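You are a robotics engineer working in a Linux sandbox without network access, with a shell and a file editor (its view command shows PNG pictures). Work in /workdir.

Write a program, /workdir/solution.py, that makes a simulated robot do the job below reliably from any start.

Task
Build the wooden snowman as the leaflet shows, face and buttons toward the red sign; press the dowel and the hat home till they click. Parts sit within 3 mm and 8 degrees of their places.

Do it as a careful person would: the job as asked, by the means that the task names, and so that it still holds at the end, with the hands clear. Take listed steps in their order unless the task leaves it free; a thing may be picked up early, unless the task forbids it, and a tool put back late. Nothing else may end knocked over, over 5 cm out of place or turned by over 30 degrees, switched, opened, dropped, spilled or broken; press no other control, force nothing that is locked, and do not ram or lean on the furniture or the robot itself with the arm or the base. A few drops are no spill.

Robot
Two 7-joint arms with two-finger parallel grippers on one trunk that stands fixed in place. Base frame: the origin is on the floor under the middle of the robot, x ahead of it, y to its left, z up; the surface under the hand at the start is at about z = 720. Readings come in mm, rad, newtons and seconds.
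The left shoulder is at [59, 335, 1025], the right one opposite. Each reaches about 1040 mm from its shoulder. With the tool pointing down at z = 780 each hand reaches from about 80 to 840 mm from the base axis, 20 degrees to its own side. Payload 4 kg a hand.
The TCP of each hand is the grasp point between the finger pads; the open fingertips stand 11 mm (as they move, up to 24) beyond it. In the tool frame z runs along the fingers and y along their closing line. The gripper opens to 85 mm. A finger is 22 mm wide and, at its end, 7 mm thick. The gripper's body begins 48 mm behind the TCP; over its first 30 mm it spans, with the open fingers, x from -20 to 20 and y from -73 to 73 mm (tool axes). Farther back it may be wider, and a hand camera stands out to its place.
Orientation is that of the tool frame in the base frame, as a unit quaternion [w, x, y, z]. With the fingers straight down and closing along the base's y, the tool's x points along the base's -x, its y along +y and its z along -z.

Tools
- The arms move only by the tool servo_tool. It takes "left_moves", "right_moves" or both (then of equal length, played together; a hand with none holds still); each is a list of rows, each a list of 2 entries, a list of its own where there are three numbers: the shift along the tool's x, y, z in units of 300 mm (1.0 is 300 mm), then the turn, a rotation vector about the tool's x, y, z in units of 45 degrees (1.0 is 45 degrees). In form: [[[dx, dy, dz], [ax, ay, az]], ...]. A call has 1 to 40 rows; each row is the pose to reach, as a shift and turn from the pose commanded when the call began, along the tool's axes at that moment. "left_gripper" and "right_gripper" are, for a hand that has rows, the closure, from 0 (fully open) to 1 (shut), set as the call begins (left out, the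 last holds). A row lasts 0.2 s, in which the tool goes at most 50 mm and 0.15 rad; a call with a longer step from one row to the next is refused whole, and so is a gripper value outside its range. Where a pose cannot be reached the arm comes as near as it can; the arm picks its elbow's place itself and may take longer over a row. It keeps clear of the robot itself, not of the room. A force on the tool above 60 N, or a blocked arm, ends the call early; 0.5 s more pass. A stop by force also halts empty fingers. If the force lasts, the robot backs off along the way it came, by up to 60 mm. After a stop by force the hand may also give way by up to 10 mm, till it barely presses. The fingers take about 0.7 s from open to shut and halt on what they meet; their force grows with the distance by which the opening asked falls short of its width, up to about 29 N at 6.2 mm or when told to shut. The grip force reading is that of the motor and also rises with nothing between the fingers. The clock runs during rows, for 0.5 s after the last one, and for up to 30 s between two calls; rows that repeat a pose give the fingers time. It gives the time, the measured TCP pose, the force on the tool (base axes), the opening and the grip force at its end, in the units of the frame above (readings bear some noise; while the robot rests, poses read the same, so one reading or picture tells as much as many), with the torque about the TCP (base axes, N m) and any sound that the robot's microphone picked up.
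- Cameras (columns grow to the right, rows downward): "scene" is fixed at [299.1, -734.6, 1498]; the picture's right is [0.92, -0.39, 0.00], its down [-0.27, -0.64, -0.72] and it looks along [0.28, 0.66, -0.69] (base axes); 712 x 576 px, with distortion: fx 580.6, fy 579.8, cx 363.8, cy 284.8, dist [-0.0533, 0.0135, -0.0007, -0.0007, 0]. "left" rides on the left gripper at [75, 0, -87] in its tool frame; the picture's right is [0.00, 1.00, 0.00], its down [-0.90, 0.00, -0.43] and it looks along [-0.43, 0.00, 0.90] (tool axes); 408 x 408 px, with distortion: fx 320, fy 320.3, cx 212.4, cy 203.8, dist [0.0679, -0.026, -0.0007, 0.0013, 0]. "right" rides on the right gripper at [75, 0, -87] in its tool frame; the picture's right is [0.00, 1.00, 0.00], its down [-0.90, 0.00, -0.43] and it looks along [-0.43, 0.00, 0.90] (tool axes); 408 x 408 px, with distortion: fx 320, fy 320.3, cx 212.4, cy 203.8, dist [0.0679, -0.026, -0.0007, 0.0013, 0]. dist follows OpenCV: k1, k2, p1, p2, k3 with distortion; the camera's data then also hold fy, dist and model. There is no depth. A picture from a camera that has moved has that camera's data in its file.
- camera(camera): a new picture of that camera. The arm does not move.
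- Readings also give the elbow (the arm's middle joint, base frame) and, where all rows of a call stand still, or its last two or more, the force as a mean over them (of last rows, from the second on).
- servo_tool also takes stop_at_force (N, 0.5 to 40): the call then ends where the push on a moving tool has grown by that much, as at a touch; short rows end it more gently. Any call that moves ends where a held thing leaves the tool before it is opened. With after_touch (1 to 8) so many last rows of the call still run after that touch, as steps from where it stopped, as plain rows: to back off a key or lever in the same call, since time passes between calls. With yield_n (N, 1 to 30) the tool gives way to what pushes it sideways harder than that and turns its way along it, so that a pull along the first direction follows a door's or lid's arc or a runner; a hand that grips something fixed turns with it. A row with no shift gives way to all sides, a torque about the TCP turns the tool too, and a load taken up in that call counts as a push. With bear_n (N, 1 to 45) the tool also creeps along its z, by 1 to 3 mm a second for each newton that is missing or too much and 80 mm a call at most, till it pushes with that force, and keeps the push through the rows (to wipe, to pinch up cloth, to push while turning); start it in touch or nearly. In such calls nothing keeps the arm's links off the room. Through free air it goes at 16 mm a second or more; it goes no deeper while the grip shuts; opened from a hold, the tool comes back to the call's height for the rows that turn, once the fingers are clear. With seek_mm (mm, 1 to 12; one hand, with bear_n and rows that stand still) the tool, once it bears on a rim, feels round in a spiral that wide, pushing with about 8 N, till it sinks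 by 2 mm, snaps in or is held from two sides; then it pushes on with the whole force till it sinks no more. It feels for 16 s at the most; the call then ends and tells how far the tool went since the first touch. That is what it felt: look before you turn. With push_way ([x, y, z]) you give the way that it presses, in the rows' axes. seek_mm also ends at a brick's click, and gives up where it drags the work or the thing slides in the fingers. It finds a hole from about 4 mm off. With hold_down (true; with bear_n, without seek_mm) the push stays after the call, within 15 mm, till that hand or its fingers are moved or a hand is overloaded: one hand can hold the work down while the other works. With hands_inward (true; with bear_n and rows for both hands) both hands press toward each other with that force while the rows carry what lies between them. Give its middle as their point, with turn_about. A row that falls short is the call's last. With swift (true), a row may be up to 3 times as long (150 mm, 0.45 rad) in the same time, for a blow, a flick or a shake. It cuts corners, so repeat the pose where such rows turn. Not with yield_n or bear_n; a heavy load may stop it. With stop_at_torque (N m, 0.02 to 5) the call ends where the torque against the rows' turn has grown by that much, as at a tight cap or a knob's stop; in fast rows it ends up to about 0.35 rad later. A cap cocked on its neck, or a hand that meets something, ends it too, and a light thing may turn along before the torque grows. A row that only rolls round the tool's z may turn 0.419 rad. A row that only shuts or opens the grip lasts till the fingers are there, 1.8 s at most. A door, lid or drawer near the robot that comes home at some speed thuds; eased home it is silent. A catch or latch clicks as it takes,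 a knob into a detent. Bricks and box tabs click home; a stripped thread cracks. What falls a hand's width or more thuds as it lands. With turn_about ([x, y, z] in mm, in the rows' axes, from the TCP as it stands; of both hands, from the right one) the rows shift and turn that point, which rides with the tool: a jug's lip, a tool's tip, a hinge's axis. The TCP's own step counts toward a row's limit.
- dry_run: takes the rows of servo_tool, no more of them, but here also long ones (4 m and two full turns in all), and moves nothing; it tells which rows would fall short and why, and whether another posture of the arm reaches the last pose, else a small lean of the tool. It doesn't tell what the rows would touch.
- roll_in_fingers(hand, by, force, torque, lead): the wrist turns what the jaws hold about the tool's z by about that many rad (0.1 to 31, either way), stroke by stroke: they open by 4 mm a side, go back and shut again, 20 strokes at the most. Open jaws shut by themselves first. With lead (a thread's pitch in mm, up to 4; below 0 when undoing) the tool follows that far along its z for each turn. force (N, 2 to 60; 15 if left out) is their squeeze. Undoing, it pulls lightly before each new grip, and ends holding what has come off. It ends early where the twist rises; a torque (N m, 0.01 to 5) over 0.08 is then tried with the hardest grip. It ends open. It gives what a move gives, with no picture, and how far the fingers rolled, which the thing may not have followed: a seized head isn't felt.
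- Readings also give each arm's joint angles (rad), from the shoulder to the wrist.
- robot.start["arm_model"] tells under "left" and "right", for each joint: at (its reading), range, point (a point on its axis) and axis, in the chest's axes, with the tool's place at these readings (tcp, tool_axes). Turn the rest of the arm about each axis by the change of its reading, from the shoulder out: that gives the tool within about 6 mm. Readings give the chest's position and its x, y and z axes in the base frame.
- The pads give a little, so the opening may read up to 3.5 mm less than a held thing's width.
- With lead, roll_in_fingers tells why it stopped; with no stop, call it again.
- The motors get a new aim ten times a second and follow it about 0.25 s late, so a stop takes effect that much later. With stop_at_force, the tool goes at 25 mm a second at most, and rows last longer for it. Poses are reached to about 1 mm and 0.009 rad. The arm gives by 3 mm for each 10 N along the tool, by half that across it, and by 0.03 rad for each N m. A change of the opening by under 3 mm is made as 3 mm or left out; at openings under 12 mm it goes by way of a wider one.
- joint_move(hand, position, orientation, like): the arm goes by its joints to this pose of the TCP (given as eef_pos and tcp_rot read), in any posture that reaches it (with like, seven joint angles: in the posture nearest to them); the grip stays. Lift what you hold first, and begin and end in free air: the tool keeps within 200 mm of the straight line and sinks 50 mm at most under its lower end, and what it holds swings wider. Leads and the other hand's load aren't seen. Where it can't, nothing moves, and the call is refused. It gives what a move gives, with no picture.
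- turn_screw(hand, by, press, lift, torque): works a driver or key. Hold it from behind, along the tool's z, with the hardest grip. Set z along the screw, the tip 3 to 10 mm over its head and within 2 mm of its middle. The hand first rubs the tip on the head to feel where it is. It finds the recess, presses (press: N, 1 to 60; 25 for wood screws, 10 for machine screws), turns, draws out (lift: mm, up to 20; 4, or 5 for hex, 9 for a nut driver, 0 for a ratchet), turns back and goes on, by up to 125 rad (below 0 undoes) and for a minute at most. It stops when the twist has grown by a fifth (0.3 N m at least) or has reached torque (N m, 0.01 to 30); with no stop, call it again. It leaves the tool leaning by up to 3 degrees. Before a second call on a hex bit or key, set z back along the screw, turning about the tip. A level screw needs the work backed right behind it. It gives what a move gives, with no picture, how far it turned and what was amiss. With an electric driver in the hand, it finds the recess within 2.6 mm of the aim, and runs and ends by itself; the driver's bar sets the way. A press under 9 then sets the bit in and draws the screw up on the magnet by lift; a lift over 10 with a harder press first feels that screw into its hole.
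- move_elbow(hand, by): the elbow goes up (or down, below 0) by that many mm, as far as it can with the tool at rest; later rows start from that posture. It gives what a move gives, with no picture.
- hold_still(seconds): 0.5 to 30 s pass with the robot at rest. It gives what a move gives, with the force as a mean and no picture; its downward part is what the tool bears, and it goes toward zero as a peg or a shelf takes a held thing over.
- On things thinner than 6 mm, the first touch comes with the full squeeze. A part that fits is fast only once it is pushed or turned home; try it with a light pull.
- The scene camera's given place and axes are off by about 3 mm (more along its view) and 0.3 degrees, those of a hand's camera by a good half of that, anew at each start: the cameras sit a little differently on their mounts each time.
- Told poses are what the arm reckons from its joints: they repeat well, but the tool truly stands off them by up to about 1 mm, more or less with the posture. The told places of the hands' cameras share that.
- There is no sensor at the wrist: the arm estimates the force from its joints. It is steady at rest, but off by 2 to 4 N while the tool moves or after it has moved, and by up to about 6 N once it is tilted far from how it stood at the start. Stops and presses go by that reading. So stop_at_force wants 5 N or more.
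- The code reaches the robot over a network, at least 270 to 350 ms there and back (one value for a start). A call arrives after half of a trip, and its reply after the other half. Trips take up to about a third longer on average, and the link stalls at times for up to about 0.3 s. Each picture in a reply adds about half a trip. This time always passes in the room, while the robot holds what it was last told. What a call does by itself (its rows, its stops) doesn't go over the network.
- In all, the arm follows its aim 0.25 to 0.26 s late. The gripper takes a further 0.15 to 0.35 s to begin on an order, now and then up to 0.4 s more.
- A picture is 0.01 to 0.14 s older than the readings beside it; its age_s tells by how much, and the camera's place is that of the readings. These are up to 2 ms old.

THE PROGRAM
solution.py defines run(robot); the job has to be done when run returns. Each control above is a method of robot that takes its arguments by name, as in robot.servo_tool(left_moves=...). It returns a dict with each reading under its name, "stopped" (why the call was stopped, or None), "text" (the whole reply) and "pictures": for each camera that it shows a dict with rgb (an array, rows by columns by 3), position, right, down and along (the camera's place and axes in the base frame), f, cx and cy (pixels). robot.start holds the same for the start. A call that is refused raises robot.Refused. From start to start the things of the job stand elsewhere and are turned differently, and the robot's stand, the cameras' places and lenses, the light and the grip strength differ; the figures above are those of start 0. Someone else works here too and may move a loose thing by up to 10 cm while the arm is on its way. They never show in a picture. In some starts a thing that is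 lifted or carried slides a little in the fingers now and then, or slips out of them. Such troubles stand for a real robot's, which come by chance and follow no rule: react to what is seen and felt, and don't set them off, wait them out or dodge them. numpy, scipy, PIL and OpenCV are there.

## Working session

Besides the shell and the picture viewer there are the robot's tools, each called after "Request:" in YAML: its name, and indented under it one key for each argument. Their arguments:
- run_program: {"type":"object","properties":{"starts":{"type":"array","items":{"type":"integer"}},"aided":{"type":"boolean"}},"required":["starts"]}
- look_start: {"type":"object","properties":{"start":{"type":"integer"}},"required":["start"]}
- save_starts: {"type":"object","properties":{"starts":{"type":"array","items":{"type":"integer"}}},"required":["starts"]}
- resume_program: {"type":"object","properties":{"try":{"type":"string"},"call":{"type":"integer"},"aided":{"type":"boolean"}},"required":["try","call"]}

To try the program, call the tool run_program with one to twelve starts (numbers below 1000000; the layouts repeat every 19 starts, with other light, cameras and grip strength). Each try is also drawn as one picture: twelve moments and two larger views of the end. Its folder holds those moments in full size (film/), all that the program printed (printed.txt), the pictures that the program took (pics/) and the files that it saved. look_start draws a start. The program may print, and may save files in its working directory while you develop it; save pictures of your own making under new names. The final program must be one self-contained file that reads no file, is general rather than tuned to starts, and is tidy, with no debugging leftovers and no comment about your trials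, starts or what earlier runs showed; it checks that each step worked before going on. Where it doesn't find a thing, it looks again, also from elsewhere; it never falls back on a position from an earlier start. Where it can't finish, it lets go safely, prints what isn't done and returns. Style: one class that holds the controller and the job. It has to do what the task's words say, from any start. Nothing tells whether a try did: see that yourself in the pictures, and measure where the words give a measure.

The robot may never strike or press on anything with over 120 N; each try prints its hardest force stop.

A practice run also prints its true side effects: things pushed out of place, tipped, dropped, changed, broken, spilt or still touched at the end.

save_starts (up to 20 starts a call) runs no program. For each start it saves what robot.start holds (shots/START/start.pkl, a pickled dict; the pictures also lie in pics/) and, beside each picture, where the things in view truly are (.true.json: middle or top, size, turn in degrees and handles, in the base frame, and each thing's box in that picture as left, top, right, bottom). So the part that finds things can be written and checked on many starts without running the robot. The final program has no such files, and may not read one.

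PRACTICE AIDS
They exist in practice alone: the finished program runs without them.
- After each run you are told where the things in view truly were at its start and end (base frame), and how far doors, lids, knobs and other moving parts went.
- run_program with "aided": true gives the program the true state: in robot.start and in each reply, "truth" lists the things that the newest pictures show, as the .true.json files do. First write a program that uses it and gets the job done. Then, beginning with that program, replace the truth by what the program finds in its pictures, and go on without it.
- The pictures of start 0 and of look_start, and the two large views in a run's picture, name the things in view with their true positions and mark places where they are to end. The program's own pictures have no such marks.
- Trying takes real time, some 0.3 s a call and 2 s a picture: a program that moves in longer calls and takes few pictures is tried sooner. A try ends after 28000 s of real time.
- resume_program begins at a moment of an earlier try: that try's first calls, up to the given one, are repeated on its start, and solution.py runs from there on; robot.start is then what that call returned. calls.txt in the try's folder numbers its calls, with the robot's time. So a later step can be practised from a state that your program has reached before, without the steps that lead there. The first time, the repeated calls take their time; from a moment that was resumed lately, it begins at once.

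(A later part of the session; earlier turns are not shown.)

Request:
resume_program:
  try: "010_start0"
  call: 89
  aided: true

```text
start 0: the program ran to its end; ended at 405 s after 87 calls; force stops 0; side effects: snow belly is still touched; picture: runs/013_start0/film.png
truly, at the start (base frame, mm): large ball middle [694.0, 38.0, 749.0], turned -54.0 degrees; buttoned ball middle [582.0, -268.0, 745.0], turned 175.0 degrees; felt scarf middle [468.0, 360.0, 730.0], turned 104.0 degrees; snowman head middle [505.0, 144.0, 742.0], turned -152.0 degrees; hat brim middle [655.0, -285.0, 737.0], turned -90.0 degrees; carrot nose middle [535.0, 205.0, 742.0], turned 180.0 degrees; twig arm middle [515.0, 297.0, 742.0], turned 90.0 degrees; twig arm middle [525.0, -397.0, 742.0], turned -90.0 degrees; long dowel middle [665.0, -185.0, 804.0], turned 180.0 degrees; hat crown middle [599.0, -403.0, 739.0], turned -66.0 degrees; log stand middle [595.0, -65.0, 743.0], turned -90.0 degrees; snowman project board middle [575.0, -65.0, 738.0], turned -90.0 degrees; snowman leaflet middle [869.0, -136.0, 853.0], turned -95.0 degrees
truly, at the end (base frame, mm): large ball middle [491.0, -217.0, 749.0], turned -2.0 degrees; buttoned ball middle [582.0, -268.0, 745.0], turned 175.0 degrees; felt scarf middle [468.0, 360.0, 730.0], turned 104.0 degrees; snowman head middle [505.0, 144.0, 742.0], turned -152.0 degrees; hat brim middle [655.0, -285.0, 737.0], turned -90.0 degrees; carrot nose middle [535.0, 205.0, 742.0], turned 180.0 degrees; twig arm middle [515.0, 297.0, 742.0], turned 90.0 degrees; twig arm middle [525.0, -397.0, 742.0], turned -90.0 degrees; long dowel middle [596.0, -65.0, 810.0], turned -1.0 degrees; hat crown middle [599.0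, -403.0, 739.0], turned -66.0 degrees; snowman project board middle [575.0, -65.0, 738.0], turned -90.0 degrees; log stand middle [596.0, -65.0, 743.0], turned -90.0 degrees; snowman leaflet middle [869.0, -136.0, 853.0], turned -95.0 degrees
large ball: the dowel is not where it was
large ball: the dowel is not where it was
large ball: the dowel is not where it was
large ball: the large ball is no longer where it was
```

```bash
cd /workdir && cat runs/013_start0/trace.txt | head -80 && wc -l src/*.py && cat dev/build.sh
```

```text
[0 182s] === STEP large ball
[2 186s] inspect large ball l 1 [693.7  36.6 748.5] az 0.8 tilt 0.8 share 1.00 lead 2.0 err [-0.3 -1.4 -0.5] yaw 144.8 truetilt 0
[4 191s] inspect large ball l 2 [693.6  36.5 748.7] az 0.8 tilt 0.7 share 1.00 lead 3.4 err [-0.4 -1.5 -0.3] yaw 144.8 truetilt 0
[4 191s] PLAN large ball left cost 23 pick az -74 tilt 60 camaz -74 put az 15 tilt 60 camaz 15 [595. -67. 769.] yaw 90 grip [-0.   0.   8.2]
[6 198s] take large ball l 1 [693.8  36.4 749. ] az 0.8 tilt 0.0 share 1.00 lead 0.0 err [-0.2 -1.6 -0. ] yaw 144.8 truetilt 0
[14 220s] see_load large ball l 1 [624.2 -97.8 922. ] az 89.9 tilt 0.9 share 1.00 lead 0.0 err [-0.8 -0.8  0. ] yaw 144.9 truetilt 0
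[14 220s] sight stand l 1 [595.9 -66.  736. ] az 180.0 tilt 0.0 share 1.00 lead 0.0 err [-0.1 -1.   0. ] yaw -0.0 truetilt 0
[14 220s] sight dowel l 1 [596.3 -65.8 810.2] az 179.6 tilt 1.0 share 0.00 lead 0.0 err [1.3 0.2 0.2] yaw -89.4 truetilt 1
[14 220s] >> large ball: the dowel is not where it was
[16 225s] see_load large ball l 1 [ 500.  -179.4  774.7] az 89.9 tilt 0.8 share 1.00 lead 0.0 err [-1.  -0.4 -0.3] yaw 144.9 truetilt 0
[28 251s] inspect large ball r 1 [ 499.5 -179.2  748.9] az 0.6 tilt 1.1 share 1.00 lead 2.0 err [-0.5 -0.2 -0.1] yaw 55.6 truetilt 0
[30 255s] inspect large ball r 2 [ 499.8 -179.9  749.6] az 1.7 tilt 1.4 share 0.99 lead 3.4 err [-0.2 -0.9  0.6] yaw 56.7 truetilt 0
[30 255s] PLAN large ball left cost 23 pick az -13 tilt 60 camaz -13 put az 15 tilt 60 camaz 15 [596. -66. 769.] yaw 30 grip [-0.  -0.   8.2]
[34 273s] take large ball l 1 [ 499.2 -179.3  748.9] az 1.7 tilt 0.0 share 1.00 lead 0.0 err [-0.8 -0.3 -0.1] yaw 56.7 truetilt 0
[42 290s] see_load large ball l 1 [594.9 -21.9 920.2] az 29.8 tilt 0.6 share 1.00 lead 0.0 err [-1.1 -0.9 -0.8] yaw 56.8 truetilt 0
[42 290s] sight stand l 1 [594.8 -65.8 736. ] az 180.0 tilt 0.0 share 0.89 lead 0.0 err [-1.2 -0.8  0. ] yaw -0.0 truetilt 0
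[42 290s] sight dowel l 1 [595.2 -65.5 810.2] az 179.6 tilt 1.0 share 0.00 lead 0.0 err [ 0.2 -0.5  0.2] yaw -89.4 truetilt 1
[42 290s] >> large ball: the dowel is not where it was
[44 294s] see_load large ball l 1 [600.1  79.7 774.1] az 29.8 tilt 0.8 share 1.00 lead 0.0 err [ 0.1 -1.3  0.1] yaw 56.8 truetilt 0
[53 308s] inspect large ball l 1 [600.2  80.6 748. ] az -0.6 tilt 1.1 share 1.00 lead 2.0 err [ 0.2 -0.4 -1. ] yaw 26.4 truetilt 0
[55 316s] inspect large ball l 2 [599.6  80.2 748.6] az 1.9 tilt 0.5 share 1.00 lead 3.2 err [-0.4 -0.8 -0.4] yaw 28.9 truetilt 0
[55 316s] PLAN large ball left cost 23 pick az 47 tilt 60 camaz 47 put az -15 tilt 60 camaz -15 [595. -66. 769.] yaw -60 grip [ 0.  -0.   8.2]
[57 324s] take large ball l 1 [599.6  80.3 749. ] az 1.9 tilt 0.0 share 1.00 lead 0.0 err [-0.4 -0.7 -0. ] yaw 28.9 truetilt 0
[64 338s] see_load large ball l 1 [ 594.4 -111.2  921.5] az -60.0 tilt 0.6 share 1.00 lead 0.0 err [-0.6 -0.2  0.5] yaw 29.0 truetilt 0
[64 338s] sight stand l 1 [595.5 -65.  736. ] az 180.0 tilt 0.0 share 1.00 lead 0.0 err [-0.5  0.   0. ] yaw -0.0 truetilt 0
[64 338s] sight dowel l 1 [595.9 -64.7 810.2] az 179.6 tilt 1.0 share 0.00 lead 0.0 err [0.9 0.3 0.2] yaw -89.4 truetilt 1
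[64 338s] >> large ball: the dowel is not where it was
[68 352s] see_load large ball l 1 [ 500.  -180.3  774.4] az -59.9 tilt 0.6 share 1.00 lead 0.0 err [-1.  -0.3 -0.6] yaw 29.1 truetilt 1
[78 368s] inspect large ball r 1 [ 499.4 -179.7  748.8] az 1.1 tilt 1.3 share 1.00 lead 1.8 err [-1.6 -0.7 -0.2] yaw 90.1 truetilt 0
[82 382s] inspect large ball r 2 [ 500.1 -180.2  749.6] az -1.0 tilt 1.0 share 1.00 lead 3.2 err [-0.9 -1.2  0.6] yaw 88.0 truetilt 0
[82 382s] PLAN large ball left cost 23 pick az 14 tilt 60 camaz 14 put az -15 tilt 60 camaz -15 [596. -65. 769.] yaw -30 grip [-0.   0.   8.2]
[87 404s] take large ball l 1 [ 499.6 -181.2  749. ] az -1.0 tilt 0.0 share 0.20 lead 0.0 err [ 8.6 35.8 -0. ] yaw 91.0 truetilt 1
[87 404s] >> large ball: the large ball is no longer where it was
[87 404s] === FAILED large ball
  230 src/a_geometry.py
  164 src/b_parts.py
  381 src/c_vision.py
  235 src/e_motion.py
  196 src/f_look.py
  348 src/g_job.py
 1554 total
#!/bin/bash
# build.sh            -> final program ; build.sh X.py -> dev program
cd /workdir
if [ -z "$1" ]; then cat src/*.py > solution.py; else cat $(ls src/*.py | grep -v z_run) dev/hook.py "$@" > solution.py; fi
python -c "import ast;ast.parse(open('solution.py').read())" && wc -l solution.py
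```

```bash
cd /workdir && cat src/g_job.py
```

```text
    # ------------------------------------------------------------ planning

    def seat(self, name):
        """The pose in which the leaflet shows a part."""
        if name in PLUGGED:
            host, way, distance = PLUGGED[name]
            return self.where[host] @ along(way * distance, way, Z)
        return self.where['stand'] @ pose(Z * STACKED[name])

    def is_mounted(self, name, frame):
        """Whether a part at this pose is in the stand, on the dowel or in its socket, home or not."""
        if name in PLUGGED and PLUGGED[name][0] not in self.built or name != 'dowel' and 'dowel' not in self.built:
            return False
        offset = inverse(self.seat(name)) @ frame
        return norm(place(offset)[:2]) < 10 and abs(offset[2, 2]) > 0.9 and place(offset)[2] > -6

    def mouth(self, name):
        """Where a part's leading end meets what it goes onto or into."""
        host = HOSTS[name]
        way, reach = (PLUGGED[name][1], PARTS[host].radius) if name in PLUGGED else (Z, PARTS[host].half)
        return place(self.where[host] @ pose(way * reach))

    def way_in(self, name):
        return -self.seat(name)[:3, 2]

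    def way_out(self, name, frame):
        """The straight shift that takes a part from a pose into free air."""
        if not self.is_mounted(name, frame):
            return Z * (45 if name == 'dowel' else 25)
        return self.mouth(name) - self.way_in(name) * (PARTS[name].half + 10) - place(frame)

    def grasps(self, name):
        """The tool poses, in a part's frame, that take it as deep as the fingertips may go where it lies; their costs."""
        part, frame = PARTS[name], self.where[name]
        mounted, thin = self.is_mounted(name, frame), part.half < 5
        floors = [(Z, frame[2, 3] - max(TABLE, underside(part, frame) - (part.raised or 0)))]
        if name == 'scarf':
            floors = [(frame[:3, 2], part.half)]
        tools, costs = [], []
        for hold, cost in holds(name):
            at = frame @ hold
            if at[2, 2] > (0.1 if mounted else -0.4) or abs(at[2, 1]) > 0.3:
                continue
            aside = 5 * np.sign(at[2, 0]) if thin and abs(at[2, 0]) > 0.05 else 0
            depth = HOLD_DEPTH.get(name, 12)
            for up, height in floors:
                corner = (11 - abs(aside)) * abs(at[:3, 0] @ up) + (part.radius + 12) * abs(at[:3, 1] @ up)
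                room = height + (place(at) - place(frame)) @ up - corner - min(2, 0.06 * height)
                depth = min(depth, room / max(-at[:3, 2] @ up, 0.1))
            if depth > 2:
                tools.append(hold @ pose((aside, 0, depth - fingertip(2 * part.radius))))
                costs.append(cost + 60 / depth + 100 * abs(at[2, 1]))
        return np.array(tools).reshape(-1, 4, 4), np.array(costs)

    def rate(self, hand, name, frame, tools):
        """The cost of each way to hold a part at a pose and on the way out of it; infinite where it can't be done."""
        at = frame @ tools
        goals = np.concatenate([at, moved(at, self.way_out(name, frame)), at @ pose(-Z * 50)])
        joints, room = postures(self.arms[hand], goals)
        gap = self.clearance(hand, joints, self.gape(name), (name, name + ' rest', 'other arm'))
        costs = np.where((room > 0.15) & (gap > 0.3), cramp(room) + 2 * np.maximum(10 - gap, 0), np.inf)
        return costs.reshape(3, -1).max(0)

    def gape(self, name):
        return 2 * PARTS[name].radius + 16

    def targets(self, name):
        """Where a part could be brought next, the best first: its seat, other poses on the dowel, the board."""
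        part, seat, frame = PARTS[name], self.seat(name), self.where[name]
        if name in PLUGGED or not part.round:
            yield seat, 0
        if name in STACKED:
            off = abs(turn_of(inverse(seat) @ frame)[2]) if self.is_mounted(name, frame) and frame[2, 2] > 0 else 360
            for yaw in sorted(range(-150, 181, 30), key=abs):
                if part.round or 0 < abs(yaw) < off - 15:
                    yield seat @ turn(Z * yaw), 0 if part.round else 100 + abs(yaw)
        if part.colour == 'white' and frame[2, 2] < 0.5 and not self.is_mounted(name, frame):
            for yaw in range(0, 360, 30):
                yield seat @ turn(Z * yaw) @ turn(X * 180), 500
        for rank, (_, ways) in enumerate(restings(name)):
            for spot in self.free_spots(name):
                for way in ways[:1] if len(ways) > 1 else ways:
                    for yaw in range(0, 360, 60):
                        yield pose(spot) @ turn(Z * yaw) @ way, 800 + 200 * rank

    def free_spots(self, name):
        """Two places on the board, in reach of both hands, that lie farthest from everything."""
        spots = np.array([(x, y, BOARD) for x in range(460, 620, 20) for y in range(-240, 241, 20)], float)
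        room = self.gaps(spots + Z * 15)
        if self.board is not None:
            inside = [cv2.pointPolygonTest(self.board, (x, y), True) for x, y, _ in spots]
            room = np.minimum(room, 2 * np.array(inside))
        return [spots[side][room[side].argmax()] * [1, 1, 0] for side in (spots[:, 1] > 0, spots[:, 1] < 0)]

    def plan(self, name):
        """The best hand and grip for a part, and the pose to which they bring it."""
        tools, costs = self.grasps(name)
        if not len(tools):
            raise RuntimeError(f'the {name} lies so that it cannot be taken')
        picks = {hand: costs + self.rate(hand, name, self.where[name], tools) for hand in HANDS}
        best = Record(cost=np.inf)
        for target, cost in self.targets(name):
            for hand, pick in picks.items():
                usable = np.flatnonzero(pick + cost < best.cost)
                if len(usable):
                    totals = cost + pick[usable] + self.rate(hand, name, target, tools[usable])
                    if totals.min() < best.cost:
                        best = Record(cost=totals.min(), hand=hand, grip=inverse(tools[usable[totals.argmin()]]), target=target)
        if best.cost == np.inf:
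            raise RuntimeError(f'no hand can get at the {name}')
        return best

    # ------------------------------------------------------------ handling

    def take(self, name, hand, grip):
        """Takes hold of a part, after a last look that it is still there."""
        part, frame = PARTS[name], self.where[name]
        if not self.go(hand, frame @ inverse(grip) @ pose(-Z * 50), self.gape(name)):
            raise RuntimeError(f'there is no free way to the {name}')
        view = self.unhidden(self.picture(hand), frame, (name,))
        seen, share = recognised(self.model(name, frame), [frame], [view], [2, 2, 0.2, 0, 0, 0 if part.round else 1], 20)
        self.trace(name, seen, share, 0, [view])
        if share < 0.45 or norm(place(seen) - place(frame)) > 8:
            raise RuntimeError(f'the {name} is no longer where it was')
        at = seen @ inverse(grip)
        self.move(hand, at @ pose(-Z * 9), step=12)
        self.push(hand, at, at[:3, 2], 4, step=5)
        self.set_opening(hand, 0)
        if not -5 < self.opening(hand) - 2 * part.radius < 2:
            self.draw_back(hand, name)
            raise RuntimeError(f'the fingers missed the {name}')
        self.held[hand] = Record(name=name, grip=grip, width=self.opening(hand))
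        del self.where[name]

    def let_go(self, hand):
        """Opens the fingers and draws them back."""
        load, self.held[hand] = self.held[hand], None
        self.where[load.name] = self.tool(hand) @ load.grip
        self.draw_back(hand, load.name)

    def draw_back(self, hand, name):
        self.set_opening(hand, self.gape(name))
        self.move(hand, self.aim[hand] @ pose(-Z * 45), step=12)

    def see_load(self, hand, view):
        """Measures how the held part sits in the fingers."""
        load = self.held[hand]
        part, frame, axes = PARTS[load.name], view.tool @ load.grip, view.tool[:3, :3]
        spread = [2, 1, 2, 1, 2, 1]
        seen, share = fit(part, frame, [view], spread, axes)
        if share < 0.8:
            starts = [turned(frame, axes[:, 1] * angle, place(view.tool) + axes[:, 2] * 10) for angle in range(-30, 31, 10)]
            fits = [fit(part, match(part, start, view, 30, level=False)[1], [view], spread, axes) for start in starts]
            seen, share = max(fits + [(seen, share + 0.05)], key=lambda entry: entry[1])
        self.trace(load.name, seen, share, 0, [view])
        if share > 0.45:
            load.grip = inverse(view.tool) @ seen
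        return share > 0.45

    def sight(self, hand, target):
        """Looks past the held part at what it goes onto or into, and measures both."""
        load = self.held[hand]
        part, host, mouth = PARTS[load.name], HOSTS[load.name], self.mouth(load.name)
        entry = moved(target, self.way_out(load.name, target))
        at = entry @ inverse(load.grip)
        choices = []
        for shift in itertools.product(range(-45, 46, 15), range(-45, 46, 15), (0, 20, 40)):
            eye = place(at @ MOUNT) + shift
            between = mouth + np.outer(np.linspace(0, 1, 20), eye - mouth)
            if distance_from(part, moved(entry, shift), between).min() > 9.5:
                off_centre = norm(swing(unit(mouth - eye), (at @ MOUNT)[:3, 2]))
                choices.append((moved(at, shift), norm(np.array(shift)) + off_centre))
        if not self.go_to_best(hand, sorted(choices, key=lambda entry: entry[1])[:40], margin=5):
            raise RuntimeError(f'there is no free way to the snowman with the {load.name}')
        view = self.picture(hand)
        if not self.see_load(hand, view):
            raise RuntimeError(f'cannot see how the {load.name} sits in the fingers')
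        view = covered(view, solids_of(part, view.tool @ load.grip), 4)
        for name in dict.fromkeys(('stand', host)):
            frame, model = self.where[name], DOWEL_TOP if name == 'dowel' else PARTS[name]
            top = frame @ pose(Z * model.half)
            spread = [2, 2, 1, 1, 1, 3] if model.colour == 'white' else [2, 2, 0.3, 0, 0, 0]
            seen, share = recognised(model, [frame], [self.unhidden(view, top, (name,))], spread, 12)
            self.trace(name, seen, share, 0, [view], model)
            if share < 0.5 and name == host:
                raise RuntimeError(f'the {host} is not where it was')
            if name == 'dowel':
                foot = place(self.seat(name) @ pose(-Z * model.half))
                way = unit(place(seen @ pose(Z * model.half)) - foot)
                self.where[name] = along(foot + way * model.half, way)
            elif name == host and name != 'stand':
                self.where[name] = seen
            elif share > 0.7:
                self.set_stand(seen)

    def insert(self, hand, target):
        """Brings the held part onto the dowel or into its hole, trying around the place seen if it meets the rim."""
        load = self.held[hand]
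        name, attitude = load.name, inverse(self.seat(load.name)) @ target
        tight = name in PRESSED or name in PLUGGED
        for aside in [np.zeros(3)] * 2 + [1.4 * heading(a) for a in range(0, 360, 60)]:
            self.sight(hand, self.seat(name) @ attitude)
            target, way = self.seat(name) @ attitude, self.way_in(name)
            home = target @ inverse(load.grip)
            entry = moved(home, self.way_out(name, target) + target[:3, :3] @ aside)
            lead = place(inverse(home) @ moved(target, way * PARTS[name].half))
            self.move(hand, moved(entry, -way * 3), step=12)
            short = self.push(hand, moved(entry, way * 16), way, 12 if tight else 6, lead)
            self.trace_push(name, short)
            if short < 3:
                if tight:
                    self.push(hand, moved(home, way * 2), way, 22 if name in PRESSED else 10)
                else:
                    self.move(hand, moved(home, -way * min(7, (place(home) - place(entry)) @ way - 16)), step=6)
                    self.push(hand, home, way, 4, step=4)
                return
            self.move(hand, entry, step=6)
        raise RuntimeError(f'the {name} does not go in')

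    def spin(self, hand, target):
        """Turns the held part on the dowel, as far toward the target as the arm can."""
        start = moved(self.aim[hand], Z * 1.5)
        frame = self.tool(hand) @ self.held[hand].grip
        angle = wrapped(bearing(target[:3, 0]) - bearing(frame[:3, 0]))
        path = [turned(start, Z * a, place(frame)) for a in np.linspace(0, angle, 2 + int(abs(angle) / 4))]
        while len(path) > 1 and followed(self.arms[hand], self.joints(hand), path) is None:
            path.pop()
        self.servo(hand, path + [moved(path[-1], -Z * 1.5)] * 2)

    def set_down(self, hand, target):
        """Stands the held part on the board."""
        at = target @ inverse(self.held[hand].grip)
        if not self.go(hand, moved(at, Z * 25)):
            raise RuntimeError('there is no free way to a free place on the board')
        self.see_load(hand, self.picture(hand))
        self.push(hand, target @ inverse(self.held[hand].grip), -Z, 4, step=6)

    def carry(self, name):
        """Takes a part and brings it to its seat, or else to a place from which that is easier."""
        plan = self.plan(name)
        hand, frame = plan.hand, self.where[name]
        self.trace_plan(name, plan)
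        self.take(name, hand, plan.grip)
        if not self.is_mounted(name, plan.target):
            self.move(hand, moved(self.aim[hand], self.way_out(name, frame)), step=10)
            self.set_down(hand, plan.target)
        elif self.is_mounted(name, frame) and frame[2, 2] * plan.target[2, 2] > 0.9:
            self.spin(hand, plan.target)
        else:
            self.move(hand, moved(self.aim[hand], self.way_out(name, frame)), step=10)
            clicks = self.clicks
            self.insert(hand, plan.target)
            if self.clicks > clicks:
                self.snapped.add(name)
        self.let_go(hand)

    def press(self, name):
        """Presses a part home with the tips of the shut fingers."""
        part, seat = PARTS[name], self.seat(name)
        way, end = -seat[:3, 2], place(self.where[name] @ pose(Z * part.half))
        home = place(seat @ pose(Z * part.half))
        choices = []
        for azimuth, tilt in itertools.product(range(0, 360, 30), (0, 10, 20, 30)):
            at = along(end, -way) @ tool((0, 0, 0), azimuth, tilt, 180) @ pose((11 if tilt else 0, 0, -fingertip(0)))
            choices.append((moved(at, -way * 12), tilt))
        for hand in sorted(HANDS, key=lambda side: norm(self.arms[side].points[1] - end)):
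            if self.go_to_best(hand, choices, 0, margin=3):
                break
        else:
            raise RuntimeError(f'no hand can press the {name}')
        at, clicks = moved(self.aim[hand], way * 12), self.clicks
        tip = place(inverse(at) @ pose(end))
        self.push(hand, moved(at, way * 1.5), way, 2, tip, step=4)
        beyond, limit = (3, 48) if name in PRESSED else (0, 10)
        short = self.push(hand, moved(at, home - end + way * beyond), way, limit, tip)
        self.trace_push(name, short)
        if self.clicks > clicks:
            self.snapped.add(name)
        self.where[name] = moved(self.where[name], home - end)
        self.move(hand, moved(self.aim[hand], -way * 25), step=8)

    # ------------------------------------------------------------ the job

    def fault(self, name):
        """What is wrong with a part as it was last seen, or None."""
        frame = self.where[name]
        if not self.is_mounted(name, frame) or name in STACKED and frame[2, 2] < 0:
            return 'not in place'
        if name in PRESSED:
            return None if name in self.snapped else 'not pressed home'
        offset = inverse(self.seat(name)) @ frame
        if place(offset)[2] > 2:
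            return 'not pressed home'
        return 'turned' if name in STACKED and not PARTS[name].round and abs(turn_of(offset)[2]) > 3 else None

    def free_hands(self):
        """Lets go of everything safely, and lifts the hands."""
        for hand in HANDS:
            if self.held[hand]:
                name = self.held[hand].name
                frame = self.tool(hand) @ self.held[hand].grip
                if not self.is_mounted(name, frame):
                    spot = min(self.free_spots(name), key=lambda at: norm(at - place(frame)))
                    target = pose(spot, frame[:3, :3])
                    self.set_down(hand, moved(target, Z * (BOARD - underside(PARTS[name], target))))
                self.let_go(hand)

    def do_step(self, name):
        """Works on one step of the leaflet until its part is seen to be right; tells whether it is."""
        for _ in range(TRIES):
            try:
                self.free_hands()
                if not PARTS[name].round and name in STACKED and self.is_mounted(name, self.where.get(name, pose())):
                    self.find_stand()
                self.locate(name)
                fault = self.fault(name)
                if fault is None:
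                    self.built.append(name)
                    return True
                if fault == 'not pressed home':
                    self.press(name)
                else:
                    self.carry(name)
            except RuntimeError as trouble:
                print(f'{name}: {trouble}')
        return False

    def prepare(self):
        for _ in range(3):
            try:
                self.survey(['stand'])
                for hand in HANDS:
                    if hand not in self.calibrated:
                        self.calibrate(hand)
                return True
            except RuntimeError as trouble:
                print(trouble)
                self.where.clear()
        return False

    def build(self, steps=STEPS):
        if self.prepare():
            all(self.do_step(name) for name in steps)
        for hand in HANDS:
            self.park(hand)
        undone = [name for name in STEPS if name not in self.built]
        print('Not done: ' + ', '.join(undone) if undone else 'The snowman is built.')
```

```bash
cd /workdir && cat src/f_look.py
```

```text
    # ------------------------------------------------------------ finding the things

    def look(self, target, eyes, distance=160, hands=HANDS, ignore=()):
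        """A picture of a point from the best of some (direction, cost) that has a free line of sight."""
        steps = np.linspace(30, distance, 14)
        choices = [(along(target + way * distance, -way) @ turn(Z * roll) @ turn(X * -8) @ inverse(MOUNT), cost)
                   for way, cost in eyes if self.gaps(target + np.outer(steps, way), ignore).min() > 10
                   for roll in range(0, 360, 30)]
        for hand in sorted(hands, key=lambda side: norm(self.arms[side].points[1] - target)):
            if self.go_to_best(hand, choices, FULL_OPENING):
                return self.picture(hand)
        raise RuntimeError('there is no free place to look from')

    def unhidden(self, view, frame, ignore):
        """A view without the things that stand between its camera and a pose."""
        eye = place(view.camera)
        solids = [solid for name, other in self.where.items() if name not in (*ignore, 'stand', 'dowel')
                  and norm(place(other) - eye) < norm(place(frame) - eye) for solid in solids_of(PARTS[name], other)]
        if 'dowel' in self.built and 'dowel' not in ignore:
            above = (inverse(self.where['dowel']) @ frame)[2, 3] + 10
            solids += solids_of(cut(PARTS['dowel'], min(above, 70), 80), self.where['dowel'])
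        return covered(view, solids, 3)

    def overview(self, round_number):
        """Pictures of the whole table from above, from other places in each round."""
        x, tilt = ((590, 25.5), (500, 25.5), (640, 45))[round_number % 3]
        views = []
        for hand, y in (('left', 330), ('right', -110), ('right', -370), ('left', 90)):
            if self.go(hand, viewpoint(np.array([x, y, BOARD]), 450, tool((0, 0, 0), 0, tilt, 180)[:3, :3], 0)):
                views.append(self.picture(hand))
        return views

    def survey(self, wanted):
        """Finds the loose things anew, and looks from elsewhere as long as one of the wanted ones is missing."""
        for round_number in range(3):
            views = self.overview(round_number)
            if self.leaflet is None:
                self.leaflet, self.board = leaflet_in(views), board_in(views)
            solids = [solid for name in self.built for solid in solids_of(PARTS[name], self.where[name])]
            if self.leaflet is not None:
                solids.append(box(self.leaflet @ pose(Z * 100), 1, 215, 100))
            self.identify([covered(view, solids, 2) for view in views])
            if all(name in self.where for name in wanted):
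                return
        raise RuntimeError('cannot see the ' + ' or the '.join(name for name in wanted if name not in self.where))

    def identify(self, views):
        """Gives each loose part the likeliest place that the views show and that no likelier part takes."""
        loose = [name for name in STEPS if name not in self.built]
        if 'stand' not in self.where:
            loose.append('stand')
        for name in loose:
            self.where.pop(name, None)
        for rank, least in ((0, 0.55), (1, 0.5), (0, 0.35), (1, 0.35)):
            found = [(score, name, frame) for name in loose if name not in self.where
                     for model, frames in restings(name)[rank:rank + 1] for score, frame in sightings(model, frames, views)]
            for score, name, frame in sorted(found, key=lambda entry: -entry[0]):
                taken = any(norm((place(frame) - place(self.where[other]))[:2]) < 18 for other in loose if other in self.where)
                if score > least and name not in self.where and not taken:
                    self.where[name] = frame
        for name in loose:
            if name in STACKED and name in self.where and 'stand' in self.where \
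                    and norm((place(self.where[name]) - place(self.where['stand']))[:2]) < 35:
                self.where[name] = self.seat(name)
        if all(name in loose and name in self.where for name in TWIGS):
            self.where.update(zip(TWIGS, sorted((self.where[name] for name in TWIGS), key=lambda frame: -frame[1, 3])))
        for name in RESTS:
            if name in self.where and name + ' rest' not in self.rests:
                self.note_rest(name)

    def note_rest(self, name):
        radius, height = RESTS[name]
        at = pose((*place(self.where[name])[:2], BOARD + height / 2))
        self.rests[name + ' rest'] = shape('blue', radius, height / 2, []), at

    def stand_in(self, view):
        """The stand's pose in a view, turned as its sign tells; None if it isn't about where it was."""
        stand = self.where['stand']
        view = self.unhidden(view, stand, ('sign',))
        yaws = range(-20, 21, 10) if 'sign' in self.where else range(0, 360, 10)
        sign, share = recognised(PARTS['sign'], [stand @ turn(Z * yaw) @ SIGN_AT for yaw in yaws], [view],
                                 [2, 2, 0.5, 0, 0, 5], 12)
        stand = along(place(stand), Z, (place(sign) - place(stand)) @ sign[:3, 0] * sign[:3, 0])
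        stand, rim_share = recognised(PARTS['stand'], [stand], [covered(view, solids_of(PARTS['sign'], sign), 6)],
                                      [3, 3, 4, 0, 0, 0])
        return stand if share > 0.5 and rim_share > 0.7 else None

    def set_stand(self, stand):
        """Notes the stand's pose, and with it that of everything on it."""
        stand = pose((*place(stand)[:2], BOARD + PARTS['stand'].half), stand[:3, :3])
        change = stand @ inverse(self.where['stand'])
        for name, frame in self.where.items():
            if name in self.built or name in STEPS and self.is_mounted(name, frame):
                self.where[name] = change @ frame
        self.where['stand'], self.where['sign'] = stand, stand @ SIGN_AT

    def find_stand(self):
        """Measures where the stand is now and where its sign faces."""
        for attempt in range(3):
            eyes = [(heading(180 + aside + 100 * attempt, rise), abs(aside) / 3 + abs(rise - 55))
                    for aside in range(-60, 61, 30) for rise in (40, 55, 70)]
            stand = self.stand_in(self.look(place(self.where['stand']), eyes, 230, ignore=('stand', 'sign', *STEPS)))
            if stand is not None:
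                return self.set_stand(stand)
            found = sightings(PARTS['stand'], restings('stand')[0][1], self.overview(attempt))
            if found:
                self.set_stand(pose(place(found[0][1]), self.where['stand'][:3, :3]))
                del self.where['sign']
        raise RuntimeError('cannot see the stand with its sign')

    def calibrate(self, hand):
        """Measures how a camera sits on its hand, from pictures of the stand with the hand rolled four ways."""
        top = place(self.where['stand']) + Z * PARTS['stand'].half
        azimuth = bearing(top - self.arms[hand].points[1])
        views, stands = [], []
        for roll, distance in ((180, 240), (180, 150), (-70 * SIDE[hand], 150), (0, 150)):
            choices = [(viewpoint(top, distance + more, tool(top, azimuth, 25, roll + aside)[:3, :3], 0), more + abs(aside))
                       for more in (0, 40) for aside in (0, -30, 30)]
            if self.go_to_best(hand, choices):
                view = self.picture(hand)
                stand = self.stand_in(view)
                if stand is not None:
                    views.append(covered(view, solids_of(PARTS['sign'], stand @ SIGN_AT), 6))
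                    stands.append(stand)
                    self.set_stand(stand)
        if len(views) < 3 or np.ptp(place(np.array(stands)), axis=0)[:2].max() > 12:
            raise RuntimeError(f'the {hand} camera did not get a steady sight of the stand')
        self.mount[hand], middle = fitted_mount(views, stands)
        self.set_stand(pose(middle, self.where['stand'][:3, :3]))
        self.calibrated.add(hand)

    def model(self, name, frame):
        """The model of as much of a part as shows at this pose."""
        if name == 'dowel' and frame[2, 2] > 0.9:
            return STANDING_DOWEL
        return cut(PARTS[name], SOCKET_DEPTH - PARTS[name].half, 99) if name in PLUGGED and self.is_mounted(name, frame) \
            else PARTS[name]

    def inspect(self, name):
        """Measures a part's pose from two or more sides; tells whether it was there."""
        part, frame = PARTS[name], self.where[name]
        mounted = self.is_mounted(name, frame)
        guesses = [frame] if mounted else [pose(place(frame), way[:3, :3]) for _, ways in restings(name) for way in ways]
        if name == 'dowel' and not mounted:
            guesses = [guess for guess in guesses if abs(guess[2, 2] - frame[2, 2]) < 0.5]
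        rise = 25 if mounted and name != 'scarf' else 45 if part.colour == 'white' or name in ('dowel', 'crown') else 60
        front = bearing(frame[:3, 0]) if mounted and name in ('head', 'buttoned ball') else None
        views, sides = [], []
        for _ in range(5):
            eyes = [(heading(azimuth, up), abs(up - rise) + (0 if front is None else abs(wrapped(azimuth - front)) / 2))
                    for azimuth in range(0, 360, 30) for up in (rise - 15, rise, rise + 15)
                    if all(45 < abs(wrapped(azimuth - side)) < (135 if len(sides) == 1 else 181) for side in sides)]
            view = self.look(place(frame), eyes, 140 + part.half, ignore=(name, name + ' rest'))
            views.append(self.unhidden(view, frame, (name,)))
            sides.append(bearing(place(view.camera) - place(frame)))
            tilt = 0 if part.colour == 'white' else 6
            frame, share = recognised(self.model(name, frame), guesses, views, [3, 3, 4, tilt, tilt, 8])
            lead = math.inf
            if part.colour == 'white' and share > 0.3:
                frame, lead = likeliest_turn(part, frame, views, mounted)
                frame, share = fit(part, frame, views, [1, 1, 1, 2, 2, 4], reaches=(4, 2.5, 1.5))
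                front = None if part.round else bearing(frame[:3, 0])
            self.trace(name, frame, share, lead, views)
            if share < (0.3 if len(views) == 1 else 0.5):
                return False
            if len(views) > 1 and lead > 1.0:
                self.where[name] = self.settled(name, banded(frame, views) if name == 'crown' else frame)
                return True
        return False

    def settled(self, name, frame):
        """A measured pose, made level and set on its support where it nearly is."""
        part, frame = PARTS[name], righted(name, frame)
        if self.is_mounted(name, frame) and name not in ('large ball', 'buttoned ball', 'scarf', 'head', 'brim'):
            return frame
        way = frame[:3, 2]
        level = Z * np.sign(way[2]) if abs(way[2]) > 0.7 else unit(way * [1, 1, 0])
        if norm(swing(way, level)) < 5:
            frame = turned(frame, swing(way, level))
        if name in PLUGGED and frame[2, 0] > 0.97:
            frame = along(place(frame), frame[:3, 2], Z)
        gaps = [height - underside(part, frame) for height in (TABLE, BOARD)]
        gaps += [BOARD + part.raised - frame[2, 3]] if part.raised else []
        gap = min(gaps, key=abs)
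        return moved(frame, Z * gap) if abs(gap) < 2.5 else frame

    def locate(self, name):
        """Measures where a part is, and searches the table for it if it isn't where it was."""
        if name in self.where and self.inspect(name):
            return
        self.where.pop(name, None)
        self.find_stand()
        self.survey([name])
        if not self.inspect(name):
            raise RuntimeError(f'cannot make out how the {name} lies')
```

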